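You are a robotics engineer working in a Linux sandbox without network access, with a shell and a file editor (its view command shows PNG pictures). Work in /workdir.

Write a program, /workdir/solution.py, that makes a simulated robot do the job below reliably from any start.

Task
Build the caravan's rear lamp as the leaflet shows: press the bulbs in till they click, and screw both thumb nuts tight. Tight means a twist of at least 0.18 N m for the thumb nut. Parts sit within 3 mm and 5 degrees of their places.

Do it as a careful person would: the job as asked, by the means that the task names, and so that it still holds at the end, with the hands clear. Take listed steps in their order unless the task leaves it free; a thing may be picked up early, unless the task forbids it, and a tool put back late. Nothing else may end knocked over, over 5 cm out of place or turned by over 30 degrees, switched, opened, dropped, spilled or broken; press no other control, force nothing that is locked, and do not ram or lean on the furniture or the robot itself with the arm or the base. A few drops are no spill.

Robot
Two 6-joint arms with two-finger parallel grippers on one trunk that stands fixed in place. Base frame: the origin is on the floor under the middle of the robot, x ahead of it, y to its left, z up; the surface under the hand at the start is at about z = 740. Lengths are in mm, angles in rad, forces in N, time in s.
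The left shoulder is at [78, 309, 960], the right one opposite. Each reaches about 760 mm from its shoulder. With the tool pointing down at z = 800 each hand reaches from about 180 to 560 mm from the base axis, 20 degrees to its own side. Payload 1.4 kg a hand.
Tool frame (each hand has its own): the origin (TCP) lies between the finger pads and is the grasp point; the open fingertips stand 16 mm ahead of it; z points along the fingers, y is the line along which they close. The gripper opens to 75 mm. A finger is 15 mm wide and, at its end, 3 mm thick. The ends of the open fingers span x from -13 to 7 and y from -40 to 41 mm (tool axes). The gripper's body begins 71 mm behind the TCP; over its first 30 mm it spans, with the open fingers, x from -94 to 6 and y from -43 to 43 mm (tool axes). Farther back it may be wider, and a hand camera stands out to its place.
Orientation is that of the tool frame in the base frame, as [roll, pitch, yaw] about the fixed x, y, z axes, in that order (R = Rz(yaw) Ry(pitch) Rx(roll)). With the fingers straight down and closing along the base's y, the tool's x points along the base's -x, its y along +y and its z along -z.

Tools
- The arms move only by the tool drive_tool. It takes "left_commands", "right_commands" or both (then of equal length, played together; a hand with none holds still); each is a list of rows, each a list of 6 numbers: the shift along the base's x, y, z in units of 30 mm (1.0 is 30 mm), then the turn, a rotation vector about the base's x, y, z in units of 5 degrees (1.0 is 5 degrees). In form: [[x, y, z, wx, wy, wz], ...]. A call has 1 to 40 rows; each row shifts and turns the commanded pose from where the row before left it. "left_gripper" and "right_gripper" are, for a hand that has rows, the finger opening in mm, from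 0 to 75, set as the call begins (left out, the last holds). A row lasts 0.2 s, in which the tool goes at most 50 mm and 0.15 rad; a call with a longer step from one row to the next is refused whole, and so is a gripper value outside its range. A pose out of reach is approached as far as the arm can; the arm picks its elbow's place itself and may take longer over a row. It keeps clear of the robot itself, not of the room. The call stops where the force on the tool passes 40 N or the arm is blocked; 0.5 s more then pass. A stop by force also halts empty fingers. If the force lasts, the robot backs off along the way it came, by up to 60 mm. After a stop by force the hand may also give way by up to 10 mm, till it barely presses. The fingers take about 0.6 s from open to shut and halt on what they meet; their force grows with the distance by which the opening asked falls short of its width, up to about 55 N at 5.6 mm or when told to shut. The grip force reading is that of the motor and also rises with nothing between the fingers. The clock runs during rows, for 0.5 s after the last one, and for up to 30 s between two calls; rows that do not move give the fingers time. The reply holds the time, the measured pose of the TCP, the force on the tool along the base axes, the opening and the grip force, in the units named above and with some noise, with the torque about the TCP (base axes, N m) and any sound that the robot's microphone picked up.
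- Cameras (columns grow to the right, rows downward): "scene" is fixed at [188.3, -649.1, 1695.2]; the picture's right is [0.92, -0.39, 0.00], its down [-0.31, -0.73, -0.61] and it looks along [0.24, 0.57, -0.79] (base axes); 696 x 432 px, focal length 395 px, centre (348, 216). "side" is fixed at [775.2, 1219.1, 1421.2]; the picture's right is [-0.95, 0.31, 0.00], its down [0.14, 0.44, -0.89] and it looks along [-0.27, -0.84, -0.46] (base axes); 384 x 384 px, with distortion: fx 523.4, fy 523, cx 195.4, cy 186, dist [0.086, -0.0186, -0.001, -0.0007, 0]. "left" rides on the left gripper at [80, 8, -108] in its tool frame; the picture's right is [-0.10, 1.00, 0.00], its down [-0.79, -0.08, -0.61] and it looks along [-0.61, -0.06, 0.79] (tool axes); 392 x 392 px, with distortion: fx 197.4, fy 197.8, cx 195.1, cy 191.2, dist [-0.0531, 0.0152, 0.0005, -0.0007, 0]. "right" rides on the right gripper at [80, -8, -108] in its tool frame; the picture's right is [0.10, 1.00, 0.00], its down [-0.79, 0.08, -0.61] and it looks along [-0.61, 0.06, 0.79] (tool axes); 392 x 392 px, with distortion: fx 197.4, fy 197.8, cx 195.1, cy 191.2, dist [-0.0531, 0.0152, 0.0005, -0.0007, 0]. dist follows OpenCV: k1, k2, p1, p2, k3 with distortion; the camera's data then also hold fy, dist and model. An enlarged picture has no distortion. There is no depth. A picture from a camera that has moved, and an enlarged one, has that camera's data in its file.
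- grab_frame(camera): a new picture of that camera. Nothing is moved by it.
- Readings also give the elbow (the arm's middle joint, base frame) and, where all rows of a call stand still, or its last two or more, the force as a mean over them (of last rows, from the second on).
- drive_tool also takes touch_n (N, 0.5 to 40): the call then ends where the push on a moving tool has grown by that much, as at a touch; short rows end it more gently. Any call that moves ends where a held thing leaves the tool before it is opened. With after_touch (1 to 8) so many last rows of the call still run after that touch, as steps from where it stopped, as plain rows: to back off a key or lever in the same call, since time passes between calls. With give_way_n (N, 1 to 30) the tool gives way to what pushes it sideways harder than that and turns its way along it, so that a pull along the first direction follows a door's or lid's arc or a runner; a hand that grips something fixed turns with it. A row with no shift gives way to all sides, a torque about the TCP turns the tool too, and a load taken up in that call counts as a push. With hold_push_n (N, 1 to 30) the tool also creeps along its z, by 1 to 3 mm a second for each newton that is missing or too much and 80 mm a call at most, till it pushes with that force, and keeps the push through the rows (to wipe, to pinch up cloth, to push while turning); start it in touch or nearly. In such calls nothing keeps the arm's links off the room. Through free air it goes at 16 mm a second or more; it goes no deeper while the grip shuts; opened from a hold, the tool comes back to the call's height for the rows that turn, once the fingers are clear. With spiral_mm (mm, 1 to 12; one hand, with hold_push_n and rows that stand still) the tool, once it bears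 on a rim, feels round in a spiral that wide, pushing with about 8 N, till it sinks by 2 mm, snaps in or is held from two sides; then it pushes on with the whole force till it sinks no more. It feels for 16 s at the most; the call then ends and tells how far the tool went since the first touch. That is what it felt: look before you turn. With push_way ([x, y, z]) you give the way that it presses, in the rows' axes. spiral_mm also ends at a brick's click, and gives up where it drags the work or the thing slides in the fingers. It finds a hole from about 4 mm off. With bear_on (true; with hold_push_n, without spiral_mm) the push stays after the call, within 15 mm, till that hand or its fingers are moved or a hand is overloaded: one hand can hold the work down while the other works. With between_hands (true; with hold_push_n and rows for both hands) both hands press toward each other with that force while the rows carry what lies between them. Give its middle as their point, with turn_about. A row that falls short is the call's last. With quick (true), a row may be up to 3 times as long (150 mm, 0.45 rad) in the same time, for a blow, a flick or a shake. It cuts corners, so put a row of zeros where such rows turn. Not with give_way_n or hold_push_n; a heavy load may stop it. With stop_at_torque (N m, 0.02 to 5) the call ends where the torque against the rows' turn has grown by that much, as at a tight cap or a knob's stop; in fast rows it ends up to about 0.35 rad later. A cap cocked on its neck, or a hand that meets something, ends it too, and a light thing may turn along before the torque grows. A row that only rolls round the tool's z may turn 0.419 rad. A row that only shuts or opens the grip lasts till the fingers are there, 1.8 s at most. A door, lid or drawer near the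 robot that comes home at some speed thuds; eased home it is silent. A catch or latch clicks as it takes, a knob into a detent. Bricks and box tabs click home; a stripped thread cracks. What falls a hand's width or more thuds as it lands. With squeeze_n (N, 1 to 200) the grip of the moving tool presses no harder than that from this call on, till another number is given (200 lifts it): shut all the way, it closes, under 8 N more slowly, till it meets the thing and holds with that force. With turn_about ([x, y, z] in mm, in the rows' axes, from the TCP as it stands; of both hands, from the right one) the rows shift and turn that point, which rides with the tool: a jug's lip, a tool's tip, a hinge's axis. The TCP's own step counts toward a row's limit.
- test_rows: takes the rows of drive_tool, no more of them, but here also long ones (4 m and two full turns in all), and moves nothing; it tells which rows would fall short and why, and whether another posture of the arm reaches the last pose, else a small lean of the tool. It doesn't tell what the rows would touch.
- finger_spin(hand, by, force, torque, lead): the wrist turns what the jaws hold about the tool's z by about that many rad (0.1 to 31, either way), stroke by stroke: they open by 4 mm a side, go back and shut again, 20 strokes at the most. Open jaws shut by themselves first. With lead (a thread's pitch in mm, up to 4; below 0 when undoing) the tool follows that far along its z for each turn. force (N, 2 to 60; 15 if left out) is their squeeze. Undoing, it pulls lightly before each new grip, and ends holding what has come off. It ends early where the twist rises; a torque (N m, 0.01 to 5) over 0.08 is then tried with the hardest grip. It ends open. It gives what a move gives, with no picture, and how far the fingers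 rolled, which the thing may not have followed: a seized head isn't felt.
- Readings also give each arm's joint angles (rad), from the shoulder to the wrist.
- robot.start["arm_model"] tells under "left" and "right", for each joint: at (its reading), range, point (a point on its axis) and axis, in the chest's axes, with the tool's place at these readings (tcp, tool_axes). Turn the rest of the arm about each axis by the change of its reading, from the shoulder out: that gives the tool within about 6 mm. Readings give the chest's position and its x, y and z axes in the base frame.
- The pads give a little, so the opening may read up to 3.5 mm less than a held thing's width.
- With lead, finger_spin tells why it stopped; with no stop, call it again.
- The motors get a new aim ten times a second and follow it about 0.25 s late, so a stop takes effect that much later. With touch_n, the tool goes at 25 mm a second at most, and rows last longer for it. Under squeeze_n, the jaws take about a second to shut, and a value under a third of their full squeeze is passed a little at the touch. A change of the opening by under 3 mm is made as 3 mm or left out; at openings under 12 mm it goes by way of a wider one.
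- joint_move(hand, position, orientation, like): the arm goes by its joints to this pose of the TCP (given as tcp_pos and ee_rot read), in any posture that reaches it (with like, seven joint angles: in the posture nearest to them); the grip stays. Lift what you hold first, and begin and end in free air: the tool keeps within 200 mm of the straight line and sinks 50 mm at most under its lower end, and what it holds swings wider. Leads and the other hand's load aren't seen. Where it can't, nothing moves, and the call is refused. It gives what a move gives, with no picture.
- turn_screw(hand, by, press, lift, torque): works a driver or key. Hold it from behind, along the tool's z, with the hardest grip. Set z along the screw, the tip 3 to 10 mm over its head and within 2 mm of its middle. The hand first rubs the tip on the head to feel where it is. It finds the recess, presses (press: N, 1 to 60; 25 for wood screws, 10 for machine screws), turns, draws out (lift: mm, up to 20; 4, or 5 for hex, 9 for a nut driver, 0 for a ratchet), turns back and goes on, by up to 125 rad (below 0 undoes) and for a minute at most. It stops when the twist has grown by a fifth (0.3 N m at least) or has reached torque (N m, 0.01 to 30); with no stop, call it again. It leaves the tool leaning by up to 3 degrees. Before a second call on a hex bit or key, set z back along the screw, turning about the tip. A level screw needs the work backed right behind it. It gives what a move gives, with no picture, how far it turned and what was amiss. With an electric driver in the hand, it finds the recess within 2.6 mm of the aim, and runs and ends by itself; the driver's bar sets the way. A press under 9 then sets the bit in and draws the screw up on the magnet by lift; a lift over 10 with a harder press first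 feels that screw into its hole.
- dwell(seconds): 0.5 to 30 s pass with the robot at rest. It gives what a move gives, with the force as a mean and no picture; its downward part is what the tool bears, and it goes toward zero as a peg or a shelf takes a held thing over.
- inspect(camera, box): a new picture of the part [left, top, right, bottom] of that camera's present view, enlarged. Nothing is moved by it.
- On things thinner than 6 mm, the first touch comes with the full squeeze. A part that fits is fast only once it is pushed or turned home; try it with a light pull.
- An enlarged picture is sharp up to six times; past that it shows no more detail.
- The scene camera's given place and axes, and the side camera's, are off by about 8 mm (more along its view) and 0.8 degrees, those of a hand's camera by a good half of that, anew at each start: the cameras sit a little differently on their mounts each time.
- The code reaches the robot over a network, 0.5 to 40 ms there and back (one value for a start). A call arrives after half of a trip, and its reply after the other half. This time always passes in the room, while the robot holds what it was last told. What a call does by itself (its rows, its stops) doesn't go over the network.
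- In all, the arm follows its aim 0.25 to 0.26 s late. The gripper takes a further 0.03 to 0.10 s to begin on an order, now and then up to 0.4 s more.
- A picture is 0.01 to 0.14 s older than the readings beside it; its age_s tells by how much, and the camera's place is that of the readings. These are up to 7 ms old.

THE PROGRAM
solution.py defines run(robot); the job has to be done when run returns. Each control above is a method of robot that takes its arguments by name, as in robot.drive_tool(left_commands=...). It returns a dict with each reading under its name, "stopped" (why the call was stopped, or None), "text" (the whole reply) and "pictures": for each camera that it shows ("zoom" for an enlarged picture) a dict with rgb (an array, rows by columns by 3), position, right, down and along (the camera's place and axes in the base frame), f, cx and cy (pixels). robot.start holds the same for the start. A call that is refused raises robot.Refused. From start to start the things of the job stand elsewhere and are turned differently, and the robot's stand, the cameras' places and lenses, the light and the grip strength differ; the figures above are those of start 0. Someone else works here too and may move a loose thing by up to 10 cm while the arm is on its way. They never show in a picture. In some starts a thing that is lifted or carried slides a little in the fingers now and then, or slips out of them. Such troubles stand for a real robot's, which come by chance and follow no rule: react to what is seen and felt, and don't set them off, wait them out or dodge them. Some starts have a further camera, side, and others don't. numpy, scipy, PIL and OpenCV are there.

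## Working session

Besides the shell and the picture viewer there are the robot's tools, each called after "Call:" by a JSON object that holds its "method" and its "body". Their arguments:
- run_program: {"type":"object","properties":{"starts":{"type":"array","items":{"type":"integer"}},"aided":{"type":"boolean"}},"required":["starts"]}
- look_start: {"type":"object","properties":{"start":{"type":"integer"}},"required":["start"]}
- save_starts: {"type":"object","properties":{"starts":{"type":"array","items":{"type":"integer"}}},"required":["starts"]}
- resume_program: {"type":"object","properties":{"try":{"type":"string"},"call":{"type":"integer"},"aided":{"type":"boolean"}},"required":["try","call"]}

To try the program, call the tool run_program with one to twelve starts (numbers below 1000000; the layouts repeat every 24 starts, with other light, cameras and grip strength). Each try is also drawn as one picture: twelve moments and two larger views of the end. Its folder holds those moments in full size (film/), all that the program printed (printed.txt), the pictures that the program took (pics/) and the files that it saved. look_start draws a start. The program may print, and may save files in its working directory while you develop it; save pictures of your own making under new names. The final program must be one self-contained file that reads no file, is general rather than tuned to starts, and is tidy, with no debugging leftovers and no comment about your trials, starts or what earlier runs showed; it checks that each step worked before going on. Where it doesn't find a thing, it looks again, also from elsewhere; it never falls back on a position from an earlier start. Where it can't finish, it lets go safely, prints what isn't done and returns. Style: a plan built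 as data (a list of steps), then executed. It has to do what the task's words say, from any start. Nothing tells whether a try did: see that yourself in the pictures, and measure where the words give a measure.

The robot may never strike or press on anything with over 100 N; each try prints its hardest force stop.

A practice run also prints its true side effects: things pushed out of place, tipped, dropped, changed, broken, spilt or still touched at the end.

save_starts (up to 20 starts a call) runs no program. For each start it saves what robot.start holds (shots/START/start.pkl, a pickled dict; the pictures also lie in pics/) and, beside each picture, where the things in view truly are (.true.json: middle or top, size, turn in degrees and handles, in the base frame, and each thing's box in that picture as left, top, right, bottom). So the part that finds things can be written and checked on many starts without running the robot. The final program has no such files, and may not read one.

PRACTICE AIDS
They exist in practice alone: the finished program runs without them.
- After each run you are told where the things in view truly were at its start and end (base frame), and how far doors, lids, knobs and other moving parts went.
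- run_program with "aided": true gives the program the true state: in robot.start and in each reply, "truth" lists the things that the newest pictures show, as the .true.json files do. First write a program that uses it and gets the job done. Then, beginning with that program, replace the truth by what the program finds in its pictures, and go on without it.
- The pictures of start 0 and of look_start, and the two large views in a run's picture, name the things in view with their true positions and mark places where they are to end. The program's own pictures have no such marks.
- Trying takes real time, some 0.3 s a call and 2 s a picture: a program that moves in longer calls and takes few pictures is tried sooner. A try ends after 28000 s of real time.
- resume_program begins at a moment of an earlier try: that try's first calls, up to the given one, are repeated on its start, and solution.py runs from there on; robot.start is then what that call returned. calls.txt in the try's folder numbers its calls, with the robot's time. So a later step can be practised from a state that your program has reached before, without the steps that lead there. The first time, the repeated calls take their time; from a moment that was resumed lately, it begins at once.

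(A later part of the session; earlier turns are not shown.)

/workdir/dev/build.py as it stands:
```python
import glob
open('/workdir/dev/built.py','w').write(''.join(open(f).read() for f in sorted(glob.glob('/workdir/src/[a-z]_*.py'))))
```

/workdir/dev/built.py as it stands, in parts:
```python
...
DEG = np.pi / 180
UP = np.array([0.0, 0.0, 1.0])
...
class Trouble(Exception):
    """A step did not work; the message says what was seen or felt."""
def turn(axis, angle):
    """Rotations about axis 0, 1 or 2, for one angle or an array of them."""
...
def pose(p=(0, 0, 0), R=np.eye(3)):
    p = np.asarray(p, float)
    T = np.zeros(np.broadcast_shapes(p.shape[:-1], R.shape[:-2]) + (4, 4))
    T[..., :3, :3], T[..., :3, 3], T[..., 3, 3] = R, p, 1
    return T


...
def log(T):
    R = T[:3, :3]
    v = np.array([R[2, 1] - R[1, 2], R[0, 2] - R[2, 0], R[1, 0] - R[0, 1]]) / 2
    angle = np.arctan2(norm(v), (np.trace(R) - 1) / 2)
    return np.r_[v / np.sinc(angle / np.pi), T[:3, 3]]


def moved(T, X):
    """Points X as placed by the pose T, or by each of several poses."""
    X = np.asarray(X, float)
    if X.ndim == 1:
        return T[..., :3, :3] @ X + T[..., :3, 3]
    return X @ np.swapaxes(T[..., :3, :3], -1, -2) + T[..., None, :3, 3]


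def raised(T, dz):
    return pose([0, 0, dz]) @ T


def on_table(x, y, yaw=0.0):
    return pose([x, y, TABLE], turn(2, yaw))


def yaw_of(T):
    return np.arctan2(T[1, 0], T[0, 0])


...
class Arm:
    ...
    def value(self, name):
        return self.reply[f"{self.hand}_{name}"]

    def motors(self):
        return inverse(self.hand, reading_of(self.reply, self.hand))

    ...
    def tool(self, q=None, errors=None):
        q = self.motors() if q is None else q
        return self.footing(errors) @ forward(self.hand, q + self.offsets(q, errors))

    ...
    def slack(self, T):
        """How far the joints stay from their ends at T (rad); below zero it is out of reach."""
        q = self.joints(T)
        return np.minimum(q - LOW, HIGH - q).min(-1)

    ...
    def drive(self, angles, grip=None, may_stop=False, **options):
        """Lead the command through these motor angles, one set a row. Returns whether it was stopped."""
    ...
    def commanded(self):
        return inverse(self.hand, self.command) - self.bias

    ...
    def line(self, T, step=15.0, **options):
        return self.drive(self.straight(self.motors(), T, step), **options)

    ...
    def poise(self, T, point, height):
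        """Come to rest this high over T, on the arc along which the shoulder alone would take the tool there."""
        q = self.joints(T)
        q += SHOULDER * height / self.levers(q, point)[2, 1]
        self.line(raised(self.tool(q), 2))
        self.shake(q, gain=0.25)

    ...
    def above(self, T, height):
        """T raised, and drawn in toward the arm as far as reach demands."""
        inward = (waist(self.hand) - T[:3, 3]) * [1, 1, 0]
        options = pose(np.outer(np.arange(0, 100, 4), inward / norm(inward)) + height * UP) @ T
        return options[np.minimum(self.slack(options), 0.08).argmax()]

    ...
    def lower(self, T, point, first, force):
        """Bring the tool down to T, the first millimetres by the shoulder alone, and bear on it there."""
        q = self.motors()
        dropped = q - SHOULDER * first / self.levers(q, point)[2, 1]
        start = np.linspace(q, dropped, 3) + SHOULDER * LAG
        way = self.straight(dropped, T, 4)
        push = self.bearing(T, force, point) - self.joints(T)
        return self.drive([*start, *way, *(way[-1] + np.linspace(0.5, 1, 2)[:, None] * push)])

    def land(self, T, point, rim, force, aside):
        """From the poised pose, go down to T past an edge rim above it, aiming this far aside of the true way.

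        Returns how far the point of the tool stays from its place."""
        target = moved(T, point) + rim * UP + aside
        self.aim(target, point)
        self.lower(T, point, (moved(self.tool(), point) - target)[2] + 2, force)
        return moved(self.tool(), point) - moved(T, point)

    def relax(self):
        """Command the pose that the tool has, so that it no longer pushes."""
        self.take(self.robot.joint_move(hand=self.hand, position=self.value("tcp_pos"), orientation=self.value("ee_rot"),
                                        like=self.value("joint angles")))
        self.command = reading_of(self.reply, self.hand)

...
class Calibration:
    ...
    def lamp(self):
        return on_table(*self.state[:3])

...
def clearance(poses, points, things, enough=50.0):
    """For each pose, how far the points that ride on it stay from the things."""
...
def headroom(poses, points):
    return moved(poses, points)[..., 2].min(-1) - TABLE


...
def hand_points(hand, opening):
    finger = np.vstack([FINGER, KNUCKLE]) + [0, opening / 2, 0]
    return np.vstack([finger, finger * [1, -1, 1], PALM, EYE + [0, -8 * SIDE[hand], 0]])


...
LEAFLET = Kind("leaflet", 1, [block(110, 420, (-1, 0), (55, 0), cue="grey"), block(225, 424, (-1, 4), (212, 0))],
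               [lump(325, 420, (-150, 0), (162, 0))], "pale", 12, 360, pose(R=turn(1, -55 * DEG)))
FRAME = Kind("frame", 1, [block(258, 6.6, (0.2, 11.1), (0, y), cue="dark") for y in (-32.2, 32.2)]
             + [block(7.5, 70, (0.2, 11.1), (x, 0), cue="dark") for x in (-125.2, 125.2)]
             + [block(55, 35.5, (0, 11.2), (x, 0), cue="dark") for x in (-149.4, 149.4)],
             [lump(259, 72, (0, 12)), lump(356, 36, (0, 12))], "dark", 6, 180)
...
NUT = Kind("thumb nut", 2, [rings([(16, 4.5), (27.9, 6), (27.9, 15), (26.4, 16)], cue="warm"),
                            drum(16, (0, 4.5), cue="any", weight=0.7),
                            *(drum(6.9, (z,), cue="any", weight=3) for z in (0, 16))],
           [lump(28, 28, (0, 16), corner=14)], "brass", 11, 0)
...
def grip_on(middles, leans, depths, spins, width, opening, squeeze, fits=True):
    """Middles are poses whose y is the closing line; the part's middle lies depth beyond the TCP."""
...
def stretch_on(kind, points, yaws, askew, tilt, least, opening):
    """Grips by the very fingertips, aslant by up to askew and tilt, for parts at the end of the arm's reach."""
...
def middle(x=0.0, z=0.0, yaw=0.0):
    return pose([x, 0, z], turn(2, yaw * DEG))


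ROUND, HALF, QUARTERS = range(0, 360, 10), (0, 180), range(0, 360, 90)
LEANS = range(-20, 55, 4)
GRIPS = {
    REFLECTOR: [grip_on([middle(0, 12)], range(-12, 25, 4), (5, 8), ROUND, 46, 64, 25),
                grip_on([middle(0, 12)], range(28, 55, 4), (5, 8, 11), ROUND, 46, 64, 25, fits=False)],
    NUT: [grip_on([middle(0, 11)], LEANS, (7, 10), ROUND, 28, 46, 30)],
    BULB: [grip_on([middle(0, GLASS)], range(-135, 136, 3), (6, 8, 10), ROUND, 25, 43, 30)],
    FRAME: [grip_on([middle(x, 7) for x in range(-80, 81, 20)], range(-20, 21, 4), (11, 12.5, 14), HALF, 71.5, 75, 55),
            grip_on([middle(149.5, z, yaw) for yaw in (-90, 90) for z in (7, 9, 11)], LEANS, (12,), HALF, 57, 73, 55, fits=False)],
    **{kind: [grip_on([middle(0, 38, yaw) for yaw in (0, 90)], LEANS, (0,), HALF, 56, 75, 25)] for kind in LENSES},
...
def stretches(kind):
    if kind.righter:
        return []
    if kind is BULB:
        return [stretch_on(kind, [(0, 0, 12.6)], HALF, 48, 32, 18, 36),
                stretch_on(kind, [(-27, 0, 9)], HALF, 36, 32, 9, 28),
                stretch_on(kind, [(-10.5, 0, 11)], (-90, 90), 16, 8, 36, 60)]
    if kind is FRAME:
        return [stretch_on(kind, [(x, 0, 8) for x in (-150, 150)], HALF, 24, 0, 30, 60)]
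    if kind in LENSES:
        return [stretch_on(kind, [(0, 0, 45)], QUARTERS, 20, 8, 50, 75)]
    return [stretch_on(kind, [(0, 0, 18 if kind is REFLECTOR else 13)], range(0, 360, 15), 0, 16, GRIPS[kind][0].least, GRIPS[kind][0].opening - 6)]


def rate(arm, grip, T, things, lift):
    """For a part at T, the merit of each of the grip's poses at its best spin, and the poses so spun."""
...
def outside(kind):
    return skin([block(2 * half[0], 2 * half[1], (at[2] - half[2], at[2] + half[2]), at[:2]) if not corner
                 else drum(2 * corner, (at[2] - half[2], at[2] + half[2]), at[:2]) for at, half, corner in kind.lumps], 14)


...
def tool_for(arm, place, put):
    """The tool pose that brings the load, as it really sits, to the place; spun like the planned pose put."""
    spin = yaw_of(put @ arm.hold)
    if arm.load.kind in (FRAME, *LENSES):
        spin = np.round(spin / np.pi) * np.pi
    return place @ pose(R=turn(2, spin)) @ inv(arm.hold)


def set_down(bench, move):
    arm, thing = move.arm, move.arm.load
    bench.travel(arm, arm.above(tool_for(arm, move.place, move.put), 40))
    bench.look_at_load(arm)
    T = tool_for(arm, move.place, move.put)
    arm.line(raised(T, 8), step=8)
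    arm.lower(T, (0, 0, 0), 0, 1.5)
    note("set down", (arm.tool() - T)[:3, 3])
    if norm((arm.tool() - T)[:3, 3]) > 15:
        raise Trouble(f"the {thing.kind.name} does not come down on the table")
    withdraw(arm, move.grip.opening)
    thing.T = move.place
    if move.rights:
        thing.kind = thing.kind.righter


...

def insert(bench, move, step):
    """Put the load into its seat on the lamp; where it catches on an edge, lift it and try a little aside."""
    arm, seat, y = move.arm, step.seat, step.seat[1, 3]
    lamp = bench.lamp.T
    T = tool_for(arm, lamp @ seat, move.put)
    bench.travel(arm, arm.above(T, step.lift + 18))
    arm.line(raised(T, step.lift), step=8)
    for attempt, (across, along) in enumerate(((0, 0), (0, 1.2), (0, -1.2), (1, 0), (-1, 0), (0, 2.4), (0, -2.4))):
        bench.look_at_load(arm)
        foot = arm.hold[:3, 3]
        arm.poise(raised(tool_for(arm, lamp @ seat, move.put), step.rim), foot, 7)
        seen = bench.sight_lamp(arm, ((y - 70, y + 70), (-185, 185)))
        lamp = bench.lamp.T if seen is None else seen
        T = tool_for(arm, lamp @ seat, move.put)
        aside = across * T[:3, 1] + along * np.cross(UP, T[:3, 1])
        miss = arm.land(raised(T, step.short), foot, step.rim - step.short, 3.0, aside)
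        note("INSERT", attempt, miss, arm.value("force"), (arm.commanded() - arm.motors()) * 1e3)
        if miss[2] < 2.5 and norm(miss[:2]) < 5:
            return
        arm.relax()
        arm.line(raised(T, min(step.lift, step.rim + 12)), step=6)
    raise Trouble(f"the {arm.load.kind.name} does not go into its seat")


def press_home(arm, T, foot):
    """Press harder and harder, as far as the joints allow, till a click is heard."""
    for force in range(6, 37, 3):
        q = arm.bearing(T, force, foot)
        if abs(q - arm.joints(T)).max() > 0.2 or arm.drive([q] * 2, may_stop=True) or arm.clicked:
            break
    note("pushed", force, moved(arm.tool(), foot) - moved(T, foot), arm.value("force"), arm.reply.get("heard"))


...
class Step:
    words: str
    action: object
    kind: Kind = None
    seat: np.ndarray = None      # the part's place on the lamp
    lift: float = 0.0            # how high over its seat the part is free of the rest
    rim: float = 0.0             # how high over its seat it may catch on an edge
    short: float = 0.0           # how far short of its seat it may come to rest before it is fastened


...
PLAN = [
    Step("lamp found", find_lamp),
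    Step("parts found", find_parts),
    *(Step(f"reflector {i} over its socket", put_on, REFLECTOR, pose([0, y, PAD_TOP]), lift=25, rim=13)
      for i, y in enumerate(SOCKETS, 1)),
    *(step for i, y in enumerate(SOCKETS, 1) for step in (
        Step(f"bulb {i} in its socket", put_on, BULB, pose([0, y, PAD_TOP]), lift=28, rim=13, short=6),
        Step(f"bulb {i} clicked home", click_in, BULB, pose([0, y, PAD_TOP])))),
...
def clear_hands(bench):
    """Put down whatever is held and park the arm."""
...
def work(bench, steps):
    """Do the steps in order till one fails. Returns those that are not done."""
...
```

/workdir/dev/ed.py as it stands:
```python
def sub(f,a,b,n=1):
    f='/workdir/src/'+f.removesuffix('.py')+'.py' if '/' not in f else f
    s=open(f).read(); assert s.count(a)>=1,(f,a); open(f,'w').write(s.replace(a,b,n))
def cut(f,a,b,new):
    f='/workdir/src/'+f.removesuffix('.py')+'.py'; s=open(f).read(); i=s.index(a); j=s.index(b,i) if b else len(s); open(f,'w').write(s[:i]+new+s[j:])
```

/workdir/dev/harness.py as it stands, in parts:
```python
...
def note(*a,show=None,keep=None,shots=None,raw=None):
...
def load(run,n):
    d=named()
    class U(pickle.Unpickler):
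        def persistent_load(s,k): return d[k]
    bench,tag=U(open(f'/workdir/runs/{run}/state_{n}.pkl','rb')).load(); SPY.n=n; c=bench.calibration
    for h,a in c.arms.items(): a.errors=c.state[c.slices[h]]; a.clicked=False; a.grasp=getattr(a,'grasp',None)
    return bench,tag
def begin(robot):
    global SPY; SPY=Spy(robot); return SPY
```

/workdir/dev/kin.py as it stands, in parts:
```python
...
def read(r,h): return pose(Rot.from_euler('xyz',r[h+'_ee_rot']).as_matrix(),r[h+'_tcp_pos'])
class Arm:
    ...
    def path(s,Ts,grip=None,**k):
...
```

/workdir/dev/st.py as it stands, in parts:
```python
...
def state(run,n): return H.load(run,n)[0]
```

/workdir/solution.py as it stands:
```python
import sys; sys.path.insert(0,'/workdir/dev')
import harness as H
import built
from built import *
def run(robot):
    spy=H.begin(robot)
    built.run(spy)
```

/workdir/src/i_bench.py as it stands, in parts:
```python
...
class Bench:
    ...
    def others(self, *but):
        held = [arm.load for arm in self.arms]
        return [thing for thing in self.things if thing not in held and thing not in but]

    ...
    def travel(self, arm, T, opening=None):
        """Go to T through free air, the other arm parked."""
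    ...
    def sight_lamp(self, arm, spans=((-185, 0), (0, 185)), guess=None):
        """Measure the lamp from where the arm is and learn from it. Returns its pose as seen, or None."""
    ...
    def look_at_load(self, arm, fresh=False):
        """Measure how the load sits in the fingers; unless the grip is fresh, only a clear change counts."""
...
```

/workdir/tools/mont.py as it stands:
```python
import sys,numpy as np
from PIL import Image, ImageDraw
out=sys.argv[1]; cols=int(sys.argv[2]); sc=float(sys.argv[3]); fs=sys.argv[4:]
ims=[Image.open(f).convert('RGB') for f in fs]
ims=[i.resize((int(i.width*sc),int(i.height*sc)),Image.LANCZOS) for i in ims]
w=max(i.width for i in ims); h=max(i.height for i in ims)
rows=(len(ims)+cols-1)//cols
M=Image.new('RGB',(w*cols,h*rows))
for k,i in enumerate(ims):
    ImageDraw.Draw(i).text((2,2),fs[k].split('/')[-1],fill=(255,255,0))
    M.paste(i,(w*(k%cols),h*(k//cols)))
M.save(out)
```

View /tmp/m.png

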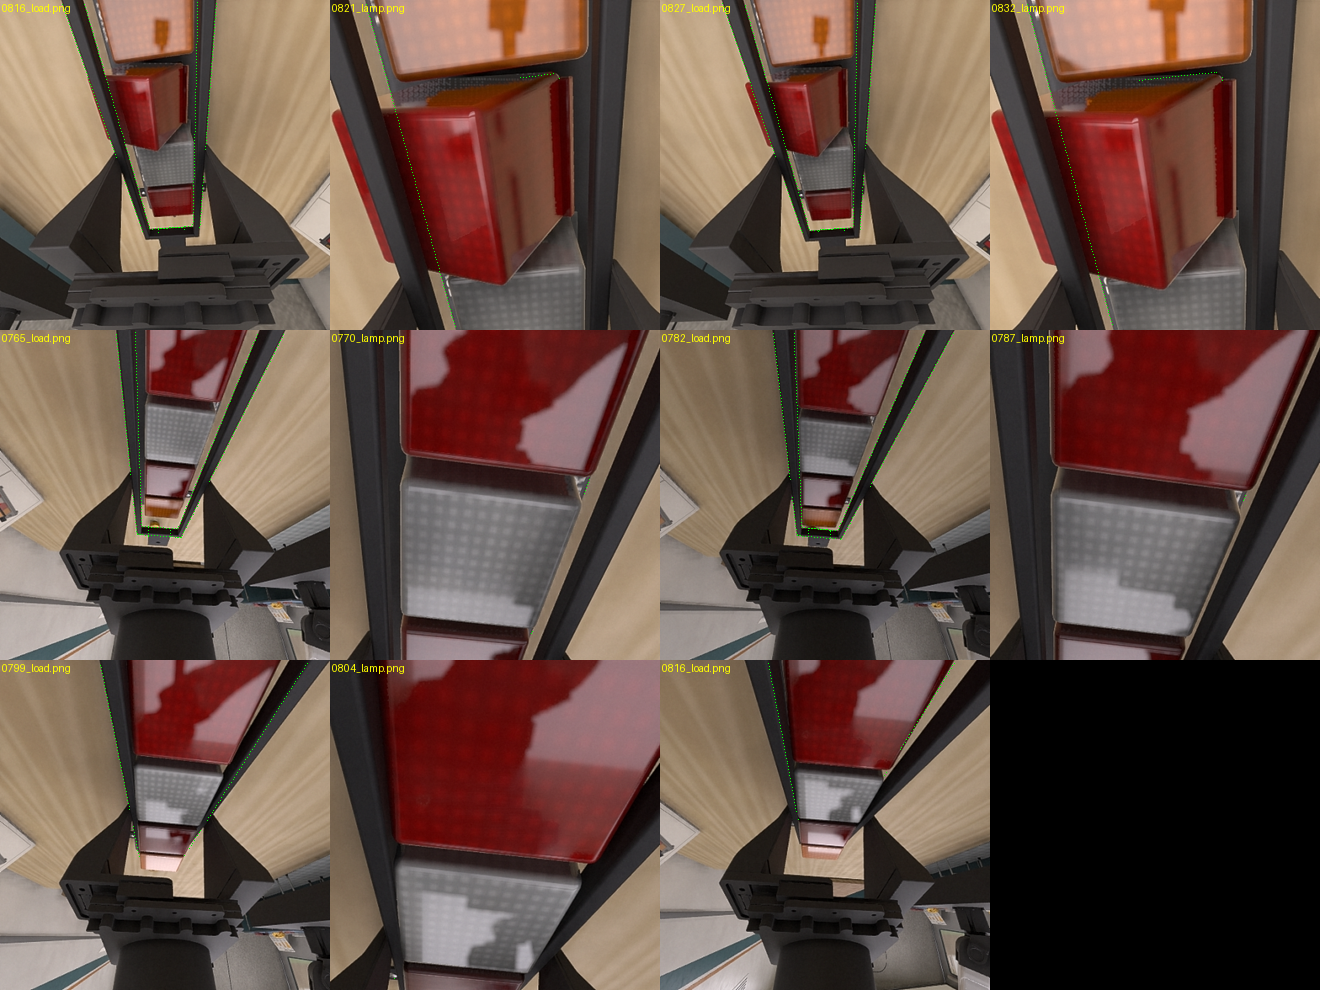

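```bash
cd /workdir && python tools/mont.py /tmp/m.png 4 1.0 runs/038_start6/o/0710_look.png runs/038_start6/o/0720_load.png runs/038_start6/o/0775_look.png runs/038_start6/o/0784_load.png; for r in runs/02[79]_start* runs/038_start*; do echo -n "$r: "; grep "move frame" $r/log.txt | cut -d' ' -f5- | head -3 | tr '\n' ';'; echo; done; cat dev/st.py; cat src/e_room.py
```

```text
runs/027_start1: [591.   86.8 740. ] 2.52 right False 73 24.00 24.00;[ 305.5 -169.8  740. ] 2.07 left True 75 12.00 12.00;[ 304.7 -167.2  740. ] 2.08 left True 75 12.00 12.00;
runs/027_start2: 
runs/027_start3: [612.4  -8.9 740. ] 2.54 left False 73 28.00 28.00;[393.7 333.3 740. ] 1.89 left True 75 20.00 20.00;[394.9 331.9 740. ] 1.89 left True 75 20.00 20.00;
runs/027_start4: [606.9 -30.3 740. ] 2.56 left False 73 24.00 24.00;[339.8 119.3 740. ] 2.13 right True 75 8.00 8.00;[337.5 118.7 740. ] 2.13 right True 75 8.00 8.00;
runs/029_start11: [637.8  45.8 740. ] 1.88 left False 73 24.00 24.00;[ 269.6 -290.8  740. ] 2.07 right True 75 12.00 12.00;
runs/029_start5: [622.6 144.9 740. ] 2.48 left False 73 24.00 24.00;[387.6 -65.8 740. ] 2.14 left True 75 4.00 4.00;
runs/029_start7: [623.4 -44.1 740. ] 2.14 left False 73 28.00 28.00;[369.9 478.3 740. ] 1.79 left True 75 20.00 20.00;
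runs/029_start9: 
runs/038_start10: [682.5 -54.3 740. ] 1.81 right False 73 32.00 32.00;[358.3 -95.  740. ] 2.04 right True 75 16.00 16.00;[ 468.  -280.6  740. ] 2.03 right True 75 16.00 16.00;
runs/038_start31: [623.3 -46.7 740. ] 2.09 left False 73 28.00 28.00;[401.6 390.4 740. ] 1.79 left True 75 20.00 20.00;[401.8 390.8 740. ] 1.79 left True 75 20.00 20.00;
runs/038_start6: [663.3  70.5 740. ] 1.57 right False 60 48.00 False;[562.6 -38.9 740. ] 2.29 right False 73 4.00 4.00;[341.9 299.8 740. ] 2.25 left True 75 0.00 0.00;
runs/038_start8: [650.  104.6 740. ] 1.92 left False 73 28.00 28.00;[649.6 106.  740. ] 2.49 left False 73 32.00 32.00;[595.4 429.6 740. ] 1.98 left True 75 20.00 20.00;
# load a checkpoint offline:  bench=state(run,n)
import sys,os; sys.path.insert(0,'/workdir/dev'); os.chdir('/tmp')
import harness as H, pickle, glob
from built import *
import built
built.note=lambda *a,**k:None
class R: start=None; Refused=KeyError
H.SPY=type('S',(),{})()
def state(run,n): return H.load(run,n)[0]
# ---------------------------------------------------------------- room to move


def skin(solids, step):
    """Points about a step apart all over these bodies."""
    corners, filling = [], []
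    for solid in solids:
        hull = ConvexHull(solid.points)
        corners.append(solid.points[hull.vertices])
        for triangle in solid.points[hull.simplices]:
            n = int(2 * norm(triangle - np.roll(triangle, 1, 0), axis=1).max() / step) + 1
            filling.append(np.array([(i, j, n - i - j) for i in range(n + 1) for j in range(n + 1 - i)]) @ triangle / n)
    kept = np.zeros((0, 3))
    for points, gap in ((np.vstack(corners), min(step / 2, 4)), (np.vstack(filling), step)):
        for p in points:
            if not (norm(kept - p, axis=1) < gap).any():
                kept = np.vstack([kept, p])
    return kept


def lump(dx, dy, z, at=(0, 0), corner=0.0):
    """An upright box with round corners, as an obstacle: middle, half sizes, corner radius."""
    return np.array([*at, (z[0] + z[1]) / 2]), np.array([dx, dy, z[1] - z[0]]) / 2, corner


def distance(X, middle, half, corner):
    q = abs(X - middle) - half + [corner, corner, 0]
    x, y, z = q[..., 0], q[..., 1], q[..., 2]
    flat = np.hypot(np.maximum(x, 0), np.maximum(y, 0)) + np.minimum(np.maximum(x, y), 0) - corner
    return np.hypot(np.maximum(flat, 0), np.maximum(z, 0)) + np.minimum(np.maximum(flat, z), 0)


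def clearance(poses, points, things, enough=50.0):
    """For each pose, how far the points that ride on it stay from the things."""
    X = moved(poses, points)
    gap = np.full(len(poses), enough)
    low, high = X.min(1), X.max(1)
    for thing in things:
        for middle, half, corner in thing.kind.lumps:
            centre, reach = moved(thing.T, middle), abs(thing.T[:3, :3]) @ half + enough
            near = ((low < centre + reach) & (high > centre - reach)).all(1)
            if near.any():
                gap[near] = np.minimum(gap[near], distance(moved(inv(thing.T), X[near]), middle, half, corner).min(1))
    return gap


def headroom(poses, points):
    return moved(poses, points)[..., 2].min(-1) - TABLE


FINGERTIPS = np.array([-2.5, 0, 16])
FINGER = skin([Solid([(x, y, z) for z, xs, thick in ((16, (-10, 5), 3), (-22, (-23, 7), 9)) for x in xs for y in (0, thick)])], 8)
KNUCKLE = skin([Solid([(x, y, z) for z, xs, thick in ((-22, (-23, 7), 9), (-70, (-88, 7), 14)) for x in xs for y in (0, thick)])], 16)
PALM = skin([block(100, 86, (-101, -71), (-44, 0)), drum(70, (-190, -101), (-44, 0))], 25)
EYE = skin([block(26, 26, (-121, -95), (80, 0)), block(70, 8, (-116, -108), (30, 0))], 14)


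def hand_points(hand, opening):
    finger = np.vstack([FINGER, KNUCKLE]) + [0, opening / 2, 0]
    return np.vstack([finger, finger * [1, -1, 1], PALM, EYE + [0, -8 * SIDE[hand], 0]])
```

View /tmp/m.png

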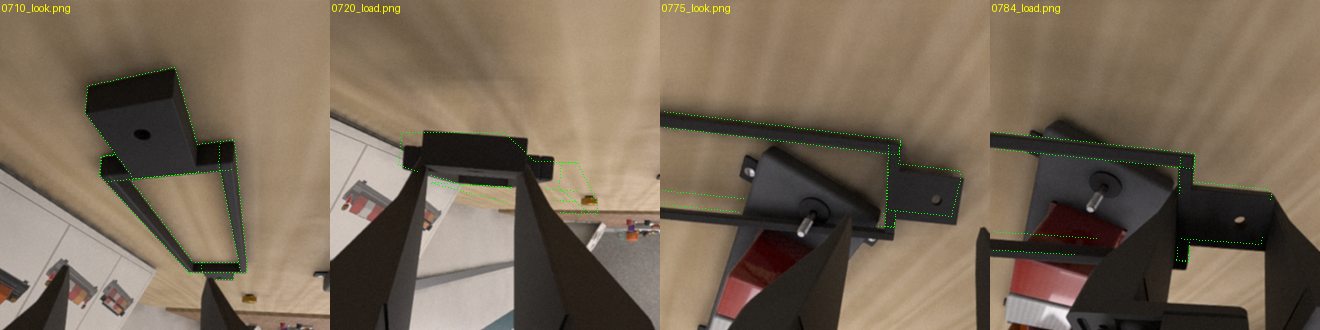

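```bash
cd /workdir && cat > /tmp/t40.py <<'EOF'
exec(open('/workdir/dev/st.py').read())
b=state('038_start6',707)
fr=[t for t in b.things if t.kind is FRAME][0]; others=b.others(fr)
print(fr.T[:3,3],np.degrees(yaw_of(fr.T)), b.lamp.T[:3,3])
for arm in b.arms:
    g=GRIPS[FRAME][1]
    print(arm.hand,'all',rate(arm,g,fr.T,others,25)[0].max(),'no things',rate(arm,g,fr.T,[],25)[0].max(),'lift0',rate(arm,g,fr.T,others,1)[0].max())
    tools=fr.T@(g.spins[:,None]@g.poses); tools=tools.reshape(-1,4,4)
    sl=arm.slack(tools); ok=sl>-0.13
    pts=hand_points(arm.hand,73); tips=pts[:,2]>-30
    for T,s in zip(tools[ok],sl[ok]):
        print('  ',T[:3,3].round(),round(np.degrees(np.arccos(-T[2,2]))),round(s,2),round(arm.slack(raised(T,25)),2),headroom(T[None],pts[tips]).round(1),headroom(T[None],pts[~tips]).round(1),clearance(T[None],pts,others,20.).round(1))
EOF
python /tmp/t40.py | head -50; python - <<'EOF'
import json
for s in range(12):
    d=json.load(open(f'/workdir/shots/{s}/pics/000_scene.true.json'))
    L=d if isinstance(d,list) else d.get('things',d)
    for t in L:
        if 'frame' in t['name'] or 'holder' in t['name']: print(s,t['name'],t.get('middle'),t.get('turn',t.get('turn_deg')),end=' | ')
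    print()
EOF
```

```text
[663.3  70.5 740. ] 87.01673756022126 [494.4 101.7 740. ]
right all -9.0 no things 1.7066666666666666 lift0 -9.0
   [647. -78. 756.] 36 -0.0 -0.05 [-0.4] [37.7] [9.2]
   [646. -78. 755.] 40 0.26 0.24 [-0.6] [27.9] [0.9]
   [646. -78. 754.] 44 0.43 0.42 [-0.7] [18.] [-2.]
   [645. -78. 754.] 48 0.56 0.56 [-0.9] [8.] [-8.]
   [645. -78. 753.] 52 0.67 0.67 [-1.] [-2.] [-6.]
   [647. -78. 758.] 36 -0.01 -0.06 [1.6] [39.7] [11.1]
   [646. -78. 757.] 40 0.26 0.24 [1.4] [29.9] [0.9]
   [646. -78. 756.] 44 0.43 0.42 [1.3] [20.] [-0.]
   [645. -78. 756.] 48 0.56 0.55 [1.1] [10.] [-10.]
   [645. -78. 755.] 52 0.67 0.67 [1.] [0.] [-4.]
   [647. -78. 760.] 36 -0.01 -0.07 [3.6] [41.7] [13.1]
   [646. -78. 759.] 40 0.26 0.23 [3.4] [31.9] [2.]
   [646. -78. 758.] 44 0.43 0.42 [3.3] [22.] [0.1]
   [645. -78. 758.] 48 0.56 0.55 [3.1] [12.] [-8.]
   [645. -78. 757.] 52 0.67 0.67 [3.] [2.] [-2.]
left all -9.0 no things 1.7513860058664086 lift0 -9.0
   [663. 220. 756.] 32 0.18 0.15 [-0.1] [46.3] [0.]
   [662. 220. 756.] 36 0.39 0.38 [-0.4] [37.7] [0.2]
   [662. 220. 755.] 40 0.55 0.54 [-0.6] [27.9] [0.4]
   [661. 220. 754.] 44 0.68 0.68 [-0.7] [18.] [-2.]
   [661. 220. 754.] 48 0.79 0.79 [-0.9] [8.] [-8.]
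   [660. 220. 753.] 52 0.89 0.89 [-1.] [-2.] [-8.7]
   [663. 220. 758.] 32 0.18 0.14 [1.9] [48.3] [0.]
   [662. 220. 758.] 36 0.39 0.37 [1.6] [39.7] [0.2]
   [662. 220. 757.] 40 0.55 0.54 [1.4] [29.9] [0.4]
   [661. 220. 756.] 44 0.68 0.68 [1.3] [20.] [-0.]
   [661. 220. 756.] 48 0.79 0.79 [1.1] [10.] [-10.]
   [660. 220. 755.] 52 0.89 0.89 [1.] [0.] [-9.3]
   [663. 220. 760.] 32 0.17 0.14 [3.9] [50.3] [0.]
   [662. 220. 760.] 36 0.39 0.37 [3.6] [41.7] [0.2]
   [662. 220. 759.] 40 0.55 0.54 [3.4] [31.9] [0.4]
   [661. 220. 758.] 44 0.68 0.68 [3.3] [22.] [0.5]
   [661. 220. 758.] 48 0.79 0.79 [3.1] [12.] [-8.]
   [660. 220. 757.] 52 0.89 0.89 [3.] [2.] [-7.3]
0 lens frame None None | 0 bulb holder None None | 
1 lens frame None None | 1 bulb holder None None | 
2 lens frame None None | 2 bulb holder None None | 
3 lens frame None None | 3 bulb holder None None | 
4 lens frame None None | 4 bulb holder None None | 
5 lens frame None None | 5 bulb holder None None | 
6 lens frame None None | 6 bulb holder None None | 
7 lens frame None None | 7 bulb holder None None | 
8 lens frame None None | 8 bulb holder None None | 
9 lens frame None None | 9 bulb holder None None | 
10 lens frame None None | 10 bulb holder None None | 
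11 lens frame None None | 11 bulb holder None None | 
```

```bash
cd /workdir && python - <<'EOF'
import json
for s in range(12):
    d=json.load(open(f'/workdir/shots/{s}/pics/000_scene.true.json'))
    L=d if isinstance(d,list) else d.get('things',d)
    if s==0: print([t for t in L if 'frame' in t['name']])
    f=[t for t in L if 'frame' in t['name']][0]; h=[t for t in L if 'holder' in t['name']][0]
    k=[k for k in f if 'mid' in k][0]; kt=[k for k in f if 'turn' in k][0]
    print(s,f[k],f[kt],'lamp y',h[k][1]+405)
EOF
cat > /tmp/t41.py <<'EOF'
exec(open('/workdir/dev/st.py').read())
import built
rng=np.random.default_rng(0)
for run,n in (('038_start6',707),('038_start10',727)):
  b=state(run,n)
  fr=[t for t in b.things if t.kind is FRAME][0]; others=[t for t in b.others(fr) if t.kind is not NUT]
  print(run,[t.T[:3,3].round() for t in others if t.kind is LEAFLET])
  g0=GRIPS[FRAME][1]
  g1=grip_on([pose([149.5,side,z],turn(2,yaw*DEG)) for yaw in (-90,90) for z in (7,9,11) for side in (-9,0,9)], range(-20,55,2),(12,),HALF,57,73,55,fits=False)
  g2=replace(g1,margin=0.0)
  for x in (620,640,660,680,700):
    res=[]
    for dy in range(-100,101,20):
        T=on_table(x,b.lamp.T[1,3]+dy,(90+rng.uniform(-10,10))*DEG)
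        res.append(''.join('+' if max(rate(a,g,T,others,25)[0].max() for a in b.arms)>-1 else '-' for g in (g0,g1,g2)))
    print(x,*res)
EOF
python /tmp/t41.py
```

```text
[{'name': 'lens frame', 'centre': [669.0, -37.0, 746.0], 'size': [356.0, 72.0, 12.0], 'yaw': -94.0, 'tilt': 0, 'foot_top_z': [740.0, 752.0], 'box': [386, 177, 448, 270]}]
038_start6 [array([760.,   8., 740.])]
620 +++ +++ +++ +++ +++ +++ +++ +++ +++ +++ +++
640 +++ +++ +++ +++ +++ +++ +++ +++ +++ +++ +++
660 +++ +++ +++ +++ +++ -++ +++ +++ +++ +++ +++
680 +++ +++ +++ +++ +++ +++ +++ +++ +++ +++ +++
700 +++ +++ +++ +++ +++ +++ +++ +++ +++ +++ +++
038_start10 [array([770.,  -4., 740.])]
620 +++ +++ +++ +++ +++ +++ +++ +++ +++ +++ +++
640 +++ +++ +++ +++ +++ +++ +++ +++ +++ +++ +++
660 +++ +++ +++ +++ +++ +++ +++ +++ +++ +++ +++
680 +++ +++ +++ +++ +++ +++ +++ +++ +++ +++ +++
700 +++ +++ +++ +++ +++ +++ +++ +++ +++ +++ +++Traceback (most recent call last):
  File "<stdin>", line 7, in <module>
IndexError: list index out of range
```

```bash
cd /workdir && cat > /tmp/t41.py <<'EOF'
exec(open('/workdir/dev/st.py').read())
import built
rng=np.random.default_rng(0)
for run,n in (('038_start6',707),('038_start10',727),('038_start8',None)):
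  if n is None:
      import re; n=int([l for l in open(f'/workdir/runs/{run}/log.txt') if 'CHECKPOINT 18' in l][0].split()[0][1:])
  b=state(run,n)
  fr=[t for t in b.things if t.kind is FRAME][0]; others=[t for t in b.others(fr) if t.kind is not NUT]
  g0=GRIPS[FRAME][1]
  g1=grip_on([pose([149.5,side,z],turn(2,yaw*DEG)) for yaw in (-90,90) for z in (7,9,11) for side in (-8,0,8)], range(-20,55,2),(12,),HALF,57,73,55,fits=False)
  g2=replace(g1,margin=0.0)
  res=[]
  for i in range(120):
        x,dy,yaw=rng.uniform(590,690),rng.uniform(-70,70),90+rng.uniform(-12,12)
        T=on_table(x,b.lamp.T[1,3]+dy,yaw*DEG)
        if clearance(T[None],outside(FRAME),others)[0]<5: continue
        res.append([max(rate(a,g,T,others,25)[0].max() for a in b.arms)>-1 for g in (g0,g1,g2)])
        if not res[-1][1]: print(round(x),round(dy),round(yaw),res[-1])
  print(run,len(res),np.mean(res,0).round(3).tolist())
EOF
python /tmp/t41.py; python - <<'EOF'
import json
for s in range(12):
    d=json.load(open(f'/workdir/shots/{s}/pics/000_scene.true.json'))
    L=d if isinstance(d,list) else d.get('things',d)
    f=[t for t in L if 'frame' in t['name']][0]; h=[t for t in L if 'holder' in t['name']][0]
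    print(s,f['centre'][0],f['centre'][1]-h['centre'][1]-405,f['yaw'],end='; ')
EOF
```

```text
038_start6 110 [0.955, 1.0, 1.0]
038_start10 110 [1.0, 1.0, 1.0]
038_start8 94 [1.0, 1.0, 1.0]
0 669.0 -37.0 -94.0; 1 587.0 0.0 90.0; 2 659.0 106.0 -95.0; 3 621.0 30.0 83.0; 4 601.0 27.0 92.0; 5 617.0 11.0 -90.0; 6 664.0 -30.0 -93.0; 7 632.0 1.0 -84.0; 8 652.0 51.0 -93.0; 9 625.0 61.0 -89.0; 10 680.0 -28.0 80.0; 11 639.0 98.0 -89.0; 
```

```bash
cd /workdir && grep -h -A60 "move frame.* True" runs/02[79]_start*/log.txt runs/038_start{8,31}/log.txt | awk '/move thumb/{f=0} /move frame/{f=1} f&&/INSERT/' | cut -c1-70; a=$(grep -m1 "CHECKPOINT 8" runs/038_start31/log.txt | cut -d' ' -f1 | tr -d '#'); b=$(grep -m1 "CHECKPOINT 9" runs/038_start31/log.txt | cut -d' ' -f1 | tr -d '#'); tools/sh 038_start31 $a $b "settle|travel|aim|ways|survey|lamp" 120; cat tools/ins; tools/ins 038
```

```text
#1091 1629s INSERT 0 [0.6 0.6 0. ] [-4.1, 0.4, 5.2] [ -2.6  25.5  27.3
#904 1326s INSERT 0 [-0.7 -0.7  0.1] [0.1, 0.1, 4.5] [ 0.6 32.2 15.5 -
#1322 1887s INSERT 0 [ 1.6 -1.7 49.3] [-7.3, -3.0, 18.6] [ -0.3 124.7 
#1339 1916s INSERT 1 [ 0.3 -0.4  0.4] [3.9, 2.3, 5.1] [ 2.2 36.3  8.2 
#859 1214s INSERT 0 [-0.5  0.5  0.2] [4.2, -1.0, 5.5] [ -0.9  24.7  27
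#856 1345s INSERT 0 [-1.8  1.3 -1.4] [-4.3, 3.4, 3.5] [ 1.1 40.6 -0.4 
#749 1197s INSERT 0 [ 0.7 -3.5 -0.6] [-0.1, 1.0, 3.7] [ -0.1  30.1  14
#1116 1700s INSERT 0 [-0.3  0.6 -1. ] [-1.6, 1.3, 4.8] [  0.5  31.7  1
#413 604s CHECKPOINT 8
#413 604s move bulb [ 638.9 -365.9  747.4] 1.77 right False 43 17.78 17.78
#417 618s look bulb (0, array([1.1, 0. , 0. ]))
#420 623s reached [ 0.7 -1.   0.4]
#421 625s gripped 23.80 26.20 [0.3 0.6 0.3]
#424 627s load bulb 0.74 48 [-0.1  0.1 -0.2] [ 0.1 -0.1  0. ] 0.71 0.85
#426 634s load bulb 0.71 48 [0.1 0.3 0.1] [-0.1 -0.1 -0.2] 0.72 0.93
#428 638s set down [ 0.4 -0.5 -1.6]
#432 643s move bulb [243.4  39.2 747.4] 1.30 right True 43 18.00 63.00
#435 653s look bulb (0, array([ 1.1, -2.9,  0. ]))
#439 660s reached [ 0.2  0.7 -1.2]
#440 662s gripped 23.80 26.30 [ 0.1 -0.4 -0.2]
#443 664s SLID 0.71 0.44 [-2.7  0.1 -0.2]
#443 664s load bulb 0.61 69 [ 0.3 -0.6 -0.5] [ 0.2 -0.5  0.1] 0.32 0.44
#446 672s load bulb 0.13 69 [-0.2  0.2  0.2] [-0.2  0.4 -0.2] 0.09 0.72
#458 688s INSERT 0 [3.  2.  6.6] [-1.1, -1.4, 4.1] [  0.3  35.   19.8  48.1 -16.2   4.3]
#461 690s load bulb 0.10 63 [ 0.1 -0.1 -0. ] [-0.8 -0.2 -0.4] 0.04 0.74
#472 707s INSERT 1 [2.7 1.6 6.6] [-3.0, -2.5, 5.7] [  0.7  36.    8.8  43.4 -19.7   0.6]
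#475 709s load bulb 0.14 67 [-0.   0.5 -0. ] [-0.2  0.  -0.2] 0.11 0.81
#486 727s INSERT 2 [2.6 1.7 6. ] [-1.5, -0.4, 4.8] [ -3.9  31.7  18.2  52.1 -25.2   1.6]
#489 728s load bulb 0.16 67 [ 0.2  0.2 -0.3] [-0.3 -0.3 -0.2] 0.11 0.73
#497 740s INSERT 3 [2.3 1.8 6.5] [-3.0, -2.8, 6.0] [ 1.1 38.6  1.6 47.6 -8.5 -6. ]
#500 741s load bulb 0.19 67 [-0.   0.2  0. ] [-0.2  0.1 -0.2] 0.18 0.72
#508 753s INSERT 4 [1.8 0.8 6.9] [-1.8, -2.3, 5.7] [ -0.3  41.3   2.2  42.4 -15.9   3. ]
#511 754s load bulb 0.07 60 [-0.   0.4 -0. ] [0.7 0.1 0.4] 0.06 0.75
#520 766s INSERT 5 [2.6 0.3 5.8] [-2.5, 0.4, 4.9] [  3.8  37.6  10.3  44.4 -11.5   2.7]
#523 768s load bulb 0.15 67 [0.  0.4 0. ] [-0.4 -0.  -0.3] 0.13 0.74
#533 784s INSERT 6 [2.  0.2 5.4] [-3.7, -1.2, 6.3] [  2.6  36.7   0.3  54.3 -22.7  -2.3]
#535 786s TROUBLE bulb 2 in its socket the bulb does not go into its seat
#539 796s load bulb 0.43 68 [-0.1 -0.3  0.5] [ 0.1 -0.1  0.2] 0.38 0.77
#541 801s set down [2.4 2.4 3.7]
#661 924s CHECKPOINT 8
#661 924s move bulb [389.3 -69.  747.4] 1.30 right True 43 18.00 63.00
#665 953s look bulb (0, array([-1.3,  1.7,  0. ]))
#670 963s reached [0.8 0.8 0.5]
#671 964s gripped 23.50 26.30 [-0.2 -0.3 -0.3]
#674 967s load bulb 0.54 70 [-0.2  0.6  0.6] [ 0.9 -0.2  0.6] 0.27 0.71
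#677 976s load bulb 0.24 71 [ 0.  -0.1 -0. ] [-0.  -0.1  0.1] 0.23 0.81
#689 996s INSERT 0 [-2.3  0.  -1.8] [0.1, -2.0, 2.0] [ -2.4  32.1  -3.9  36.6 -17.4  -1.7]
#695 1002s placed bulb 0.61 55 [ 0.1 -1.2  1.5]
#695 1002s CHECKPOINT 9
#!/usr/bin/env python3
# insertion statistics: kind lean arm attempts(lateral drift at failure)
import sys,re,glob
for run in sys.argv[1:]:
  for d in sorted(glob.glob(f'/workdir/runs/{run}*')):
    o=[]; cur=None
    for l in open(d+'/log.txt'):
        m=re.search(r's move (.+?) \[.*\] \S+ (\w+) True \d+ (\S+) (\S+)',l)
        if m: cur=f'{m[1].split()[-1][:3]}{m[2][0].upper()}{float(m[4]):.0f}'
        m=re.search(r'INSERT (\d+) \[(.*?)\]',l)
        if m:
            v=list(map(float,m[2].split()))
            if m[1]=='0': o.append(cur+':')
            o[-1]+='x' if v[2]>2.5 else 'o'
    print(d.split('/')[-1],*o)
038_start10 refL8:xo refL20:o refR12:xo refR0:o bulR63:o bulR63:o bulR63:o bulR66:o lenL4:o lenL24:o lenR12:xxo lenR4:o fraR16:xxxxxxx fraR16:o nutL0:o nutR0:o
038_start31 refL8:xo refR16:o refR4:o refR0:o bulR63:o bulR63:xxxxxxx bulR63:o bulR63:o bulR66:o lenL12:o lenL24:o lenR32:o lenR0:o fraL20:o nutL0:o nutR0:o
038_start6 refL8:o refL0:o refL8:o refL20:o bulL69:o bulR69:o bulR63:o bulR69:o lenL52:o lenL0:o lenL8:o lenR24:xo fraL0:xxxxxxx fraL0:xo nutL32:xo nutL32:xo
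038_start8 refL0:o refL4:o refR24:o refR16:o bulR63:o bulR69:o bulL63:o bulR63:o lenL40:o lenL16:o lenL16:o lenR16:o fraL20:o nutL0:o nutL32:o
```

```bash
cd /workdir && cat > /tmp/e3.py <<'EOF'
from ed import *
cut('j_hands','def insert(bench, move, step):','def press_home(','''def get_past(bench, move, step, rim):
    """Bring the load down past an edge this high over its seat; where it catches, lift it and try a little aside."""
    arm, lamp, y = move.arm, bench.lamp.T, step.seat[1, 3]
    low = max(rim - 13, step.short)
    for across, along in ((0, 0), (0, 1.2), (0, -1.2), (1, 0), (-1, 0), (0, 2.4), (0, -2.4)):
        bench.look_at_load(arm)
        foot = arm.hold[:3, 3]
        arm.poise(raised(tool_for(arm, lamp @ step.seat, move.put), rim), foot, 7)
        seen = bench.sight_lamp(arm, ((y - 70, y + 70), (-185, 185)))
        lamp = bench.lamp.T if seen is None else seen
        T = tool_for(arm, lamp @ step.seat, move.put)
        miss = arm.land(raised(T, low), foot, rim - low, 3.0, across * T[:3, 1] + along * np.cross(UP, T[:3, 1]))
        if miss[2] < 4 and rim == step.rims[-1] and low > step.short:
            miss = arm.lower(raised(T, step.short), foot, 0, 3.0)
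        note("INSERT", int((across, along) != (0, 0)), miss, rim, arm.value("force"), (arm.commanded() - arm.motors()) * 1e3)
        if miss[2] < 2.5 and norm(miss[:2]) < 5:
            return True
        arm.relax()
        arm.line(raised(T, min(step.lift, rim + 12)), step=6)
    return False


def insert(bench, move, step):
    """Put the load into its seat on the lamp."""
    arm = move.arm
    T = tool_for(arm, bench.lamp.T @ step.seat, move.put)
    bench.travel(arm, arm.above(T, step.lift + 18))
    arm.line(raised(T, step.lift), step=8)
    if not all(get_past(bench, move, step, rim) for rim in step.rims):
        arm.line(raised(T, step.lift), step=6)
        raise Trouble(f"the {arm.load.kind.name} does not go into its seat")


''')
sub('d_arm','''        """Bring the tool down to T, the first millimetres by the shoulder alone, and bear on it there."""''',
'''        """Bring the tool down to T, the first millimetres by the shoulder alone, and bear on it there.

        Returns how far the point of the tool stays from its place."""''')
sub('d_arm','''        return self.drive([*start, *way, *(way[-1] + np.linspace(0.5, 1, 2)[:, None] * push)])
''','''        self.drive([*start, *way, *(way[-1] + np.linspace(0.5, 1, 2)[:, None] * push)])
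        return moved(self.tool(), point) - moved(T, point)
''')
sub('d_arm','''aiming this far aside of the true way.

        Returns how far the point of the tool stays from its place."""''','''aiming this far aside of the true way."""''')
sub('d_arm','''        self.lower(T, point, (moved(self.tool(), point) - target)[2] + 2, force)
        return moved(self.tool(), point) - moved(T, point)
''','''        return self.lower(T, point, (moved(self.tool(), point) - target)[2] + 2, force)
''')
sub('j_hands','''    arm.lower(T, (0, 0, 0), 0, 1.5)
    note("set down", (arm.tool() - T)[:3, 3])
    if norm((arm.tool() - T)[:3, 3]) > 15:
''','''    miss = arm.lower(T, (0, 0, 0), 0, 1.5)
    note("set down", miss)
    if norm(miss) > 15:
''')
sub('k_job','''    rim: float = 0.0             # how high over its seat it may catch on an edge''','''    rims: tuple = ()             # how high over its seat it may catch on edges''')
sub('k_job','lift=25, rim=13','lift=25, rims=(13,)')
sub('k_job','lift=28, rim=13','lift=28, rims=(13,)')
sub('k_job','rim=27','rims=(27,)')
sub('k_job','rim=54','rims=(54, 26)')
sub('k_job','rim=14','rims=(14,)')
sub('h_grasps','''grip_on([middle(149.5, z, yaw) for yaw in (-90, 90) for z in (7, 9, 11)], LEANS, (12,), HALF, 57, 73, 55, fits=False)],''',
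'''grip_on([pose([149.5, y, z], turn(2, yaw * DEG)) for yaw in (-90, 90) for y in (0, -4, 4) for z in (9, 11)],
                    [*range(-20, 24, 4), *range(24, 55, 2)], (12,), HALF, 57, 73, 55, fits=False)],''')
sub('h_grasps','''        return [stretch_on(kind, [(x, 0, 8) for x in (-150, 150)], HALF, 24, 0, 30, 60)]''','''        return [replace(GRIPS[FRAME][1], margin=0.0)]''')
EOF
PYTHONPATH=dev python /tmp/e3.py && cat > dev/mk.py <<'EOF'
# usage: mk.py -> whole run ;  mk.py RUN:N[:first[:last]] ... -> resume from checkpoints (chosen by the start number in the cwd)
import sys,subprocess
subprocess.run(['python','/workdir/dev/build.py']); a=sys.argv[1:]
s="import sys,os; sys.path.insert(0,'/workdir/dev')\nimport harness as H\nimport built\nfrom built import *\ndef run(robot):\n    spy=H.begin(robot)\n"
if a:
    s+=f"    a=[x.split(':') for x in {a} if x.split(':')[0].split('_')[1]==os.getcwd().split('_')[-1]][0]\n    bench,k=H.load(a[0],int(a[1])); k=int(a[2]) if len(a)>2 else k; last=int(a[3]) if len(a)>3 else 99\n    print('undone',len(work(bench,PLAN[k:last]))); clear_hands(bench)\n"
else: s+="    built.run(spy)\n"
open('/workdir/solution.py','w').write(s)
EOF
python dev/mk.py 038_start6:707:18:19 038_start10:727:18:19 && sed -i 's/^  g1=.*/  g1=g0/' /tmp/t41.py && python /tmp/t41.py
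```

```text
038_start6 110 [1.0, 1.0, 1.0]
038_start10 110 [1.0, 1.0, 1.0]
038_start8 94 [1.0, 1.0, 1.0]
```

Call:
{"method": "resume_program", "body": {"try": "038_start6", "call": 707}}

```text
start 6: the program ran to its end; ended at 1246 s after 80 calls; force stops 0; side effects: none; picture: runs/039_start6/film.png
truly, at the start (base frame, mm): lamp reflector middle [358.0, 183.0, 751.0], turned 26.0 degrees; orange lens middle [367.0, -260.0, 769.0], turned -21.0 degrees; lamp reflector middle [689.0, 555.0, 751.0], turned -45.0 degrees; red lens middle [365.0, 285.0, 769.0], turned 13.0 degrees; lamp reflector middle [606.0, -224.0, 751.0], turned 107.0 degrees; white lens middle [300.0, 581.0, 769.0], turned 145.0 degrees; lamp reflector middle [663.0, -381.0, 751.0], turned 57.0 degrees; red lens middle [558.0, -129.0, 769.0], turned -179.0 degrees; lens frame middle [664.0, 70.0, 746.0], turned -93.0 degrees; light bulb middle [326.0, -25.0, 751.0], turned 22.0 degrees; light bulb middle [420.0, -405.0, 751.0], turned 174.0 degrees; light bulb middle [472.0, -238.0, 751.0], turned -75.0 degrees; light bulb middle [676.0, -225.0, 751.0], turned 73.0 degrees; thumb nut middle [479.0, 456.0, 748.0], turned -105.0 degrees; thumb nut middle [648.0, 458.0, 748.0], turned -131.0 degrees; bulb holder middle [540.0, -305.0, 748.0], turned -90.0 degrees
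truly, at the end (base frame, mm): lamp reflector middle [494.0, 131.0, 776.0], turned -62.0 degrees; orange lens middle [495.0, 193.0, 789.0], turned -90.0 degrees; lamp reflector middle [494.0, 193.0, 776.0], turned 63.0 degrees; red lens middle [495.0, 131.0, 789.0], turned -90.0 degrees; white lens middle [495.0, 69.0, 789.0], turned -90.0 degrees; lamp reflector middle [495.0, 7.0, 776.0], turned -21.0 degrees; red lens middle [495.0, 7.0, 789.0], turned -90.0 degrees; lens frame middle [494.0, 100.0, 770.0], turned -90.0 degrees; light bulb middle [495.0, 193.0, 788.0], turned -158.0 degrees; light bulb middle [495.0, 131.0, 788.0], turned -160.0 degrees; light bulb middle [495.0, 7.0, 788.0], turned 134.0 degrees; thumb nut middle [479.0, 456.0, 748.0], turned -105.0 degrees; thumb nut middle [648.0, 458.0, 748.0], turned -131.0 degrees; bulb holder middle [540.0, -305.0, 748.0], turned -90.0 degrees
undone 0
```

Call:
{"method": "resume_program", "body": {"try": "038_start10", "call": 727}}

```text
start 10: the program ran to its end; ended at 1220 s after 68 calls; force stops 0; side effects: none; picture: runs/040_start10/film.png
truly, at the start (base frame, mm): lamp reflector middle [429.0, 377.0, 751.0], turned 151.0 degrees; orange lens middle [289.0, -100.0, 769.0], turned -1.0 degrees; lamp reflector middle [396.0, 186.0, 751.0], turned -36.0 degrees; red lens middle [371.0, 8.0, 769.0], turned -125.0 degrees; lamp reflector middle [690.0, -352.0, 751.0], turned -58.0 degrees; white lens middle [719.0, 401.0, 769.0], turned 40.0 degrees; lamp reflector middle [361.0, -555.0, 751.0], turned 1.0 degrees; red lens middle [461.0, -344.0, 769.0], turned -97.0 degrees; lens frame middle [680.0, -78.0, 746.0], turned 80.0 degrees; light bulb middle [332.0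, -453.0, 751.0], turned -162.0 degrees; light bulb middle [534.0, -275.0, 751.0], turned -21.0 degrees; light bulb middle [274.0, -314.0, 751.0], turned -9.0 degrees; light bulb middle [297.0, -218.0, 751.0], turned -147.0 degrees; thumb nut middle [602.0, 213.0, 748.0], turned -65.0 degrees; thumb nut middle [502.0, 250.0, 748.0], turned 33.0 degrees; bulb holder middle [540.0, -455.0, 748.0], turned -90.0 degrees
truly, at the end (base frame, mm): lamp reflector middle [495.0, 42.0, 776.0], turned 59.0 degrees; orange lens middle [495.0, 43.0, 789.0], turned -90.0 degrees; lamp reflector middle [495.0, -20.0, 776.0], turned -122.0 degrees; red lens middle [495.0, -19.0, 789.0], turned -90.0 degrees; lamp reflector middle [495.0, -81.0, 776.0], turned 34.0 degrees; white lens middle [495.0, -81.0, 789.0], turned 90.0 degrees; lamp reflector middle [495.0, -144.0, 776.0], turned 89.0 degrees; red lens middle [495.0, -143.0, 789.0], turned -90.0 degrees; lens frame middle [494.0, -50.0, 770.0], turned 90.0 degrees; light bulb middle [495.0, -143.0, 788.0], turned -170.0 degrees; light bulb middle [495.0, -19.0, 788.0], turned -146.0 degrees; light bulb middle [495.0, -81.0, 788.0], turned -177.0 degrees; thumb nut middle [602.0, 213.0, 748.0], turned -65.0 degrees; thumb nut middle [502.0, 250.0, 748.0], turned 33.0 degrees; bulb holder middle [540.0, -455.0, 748.0], turned -90.0 degrees
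undone 0
```

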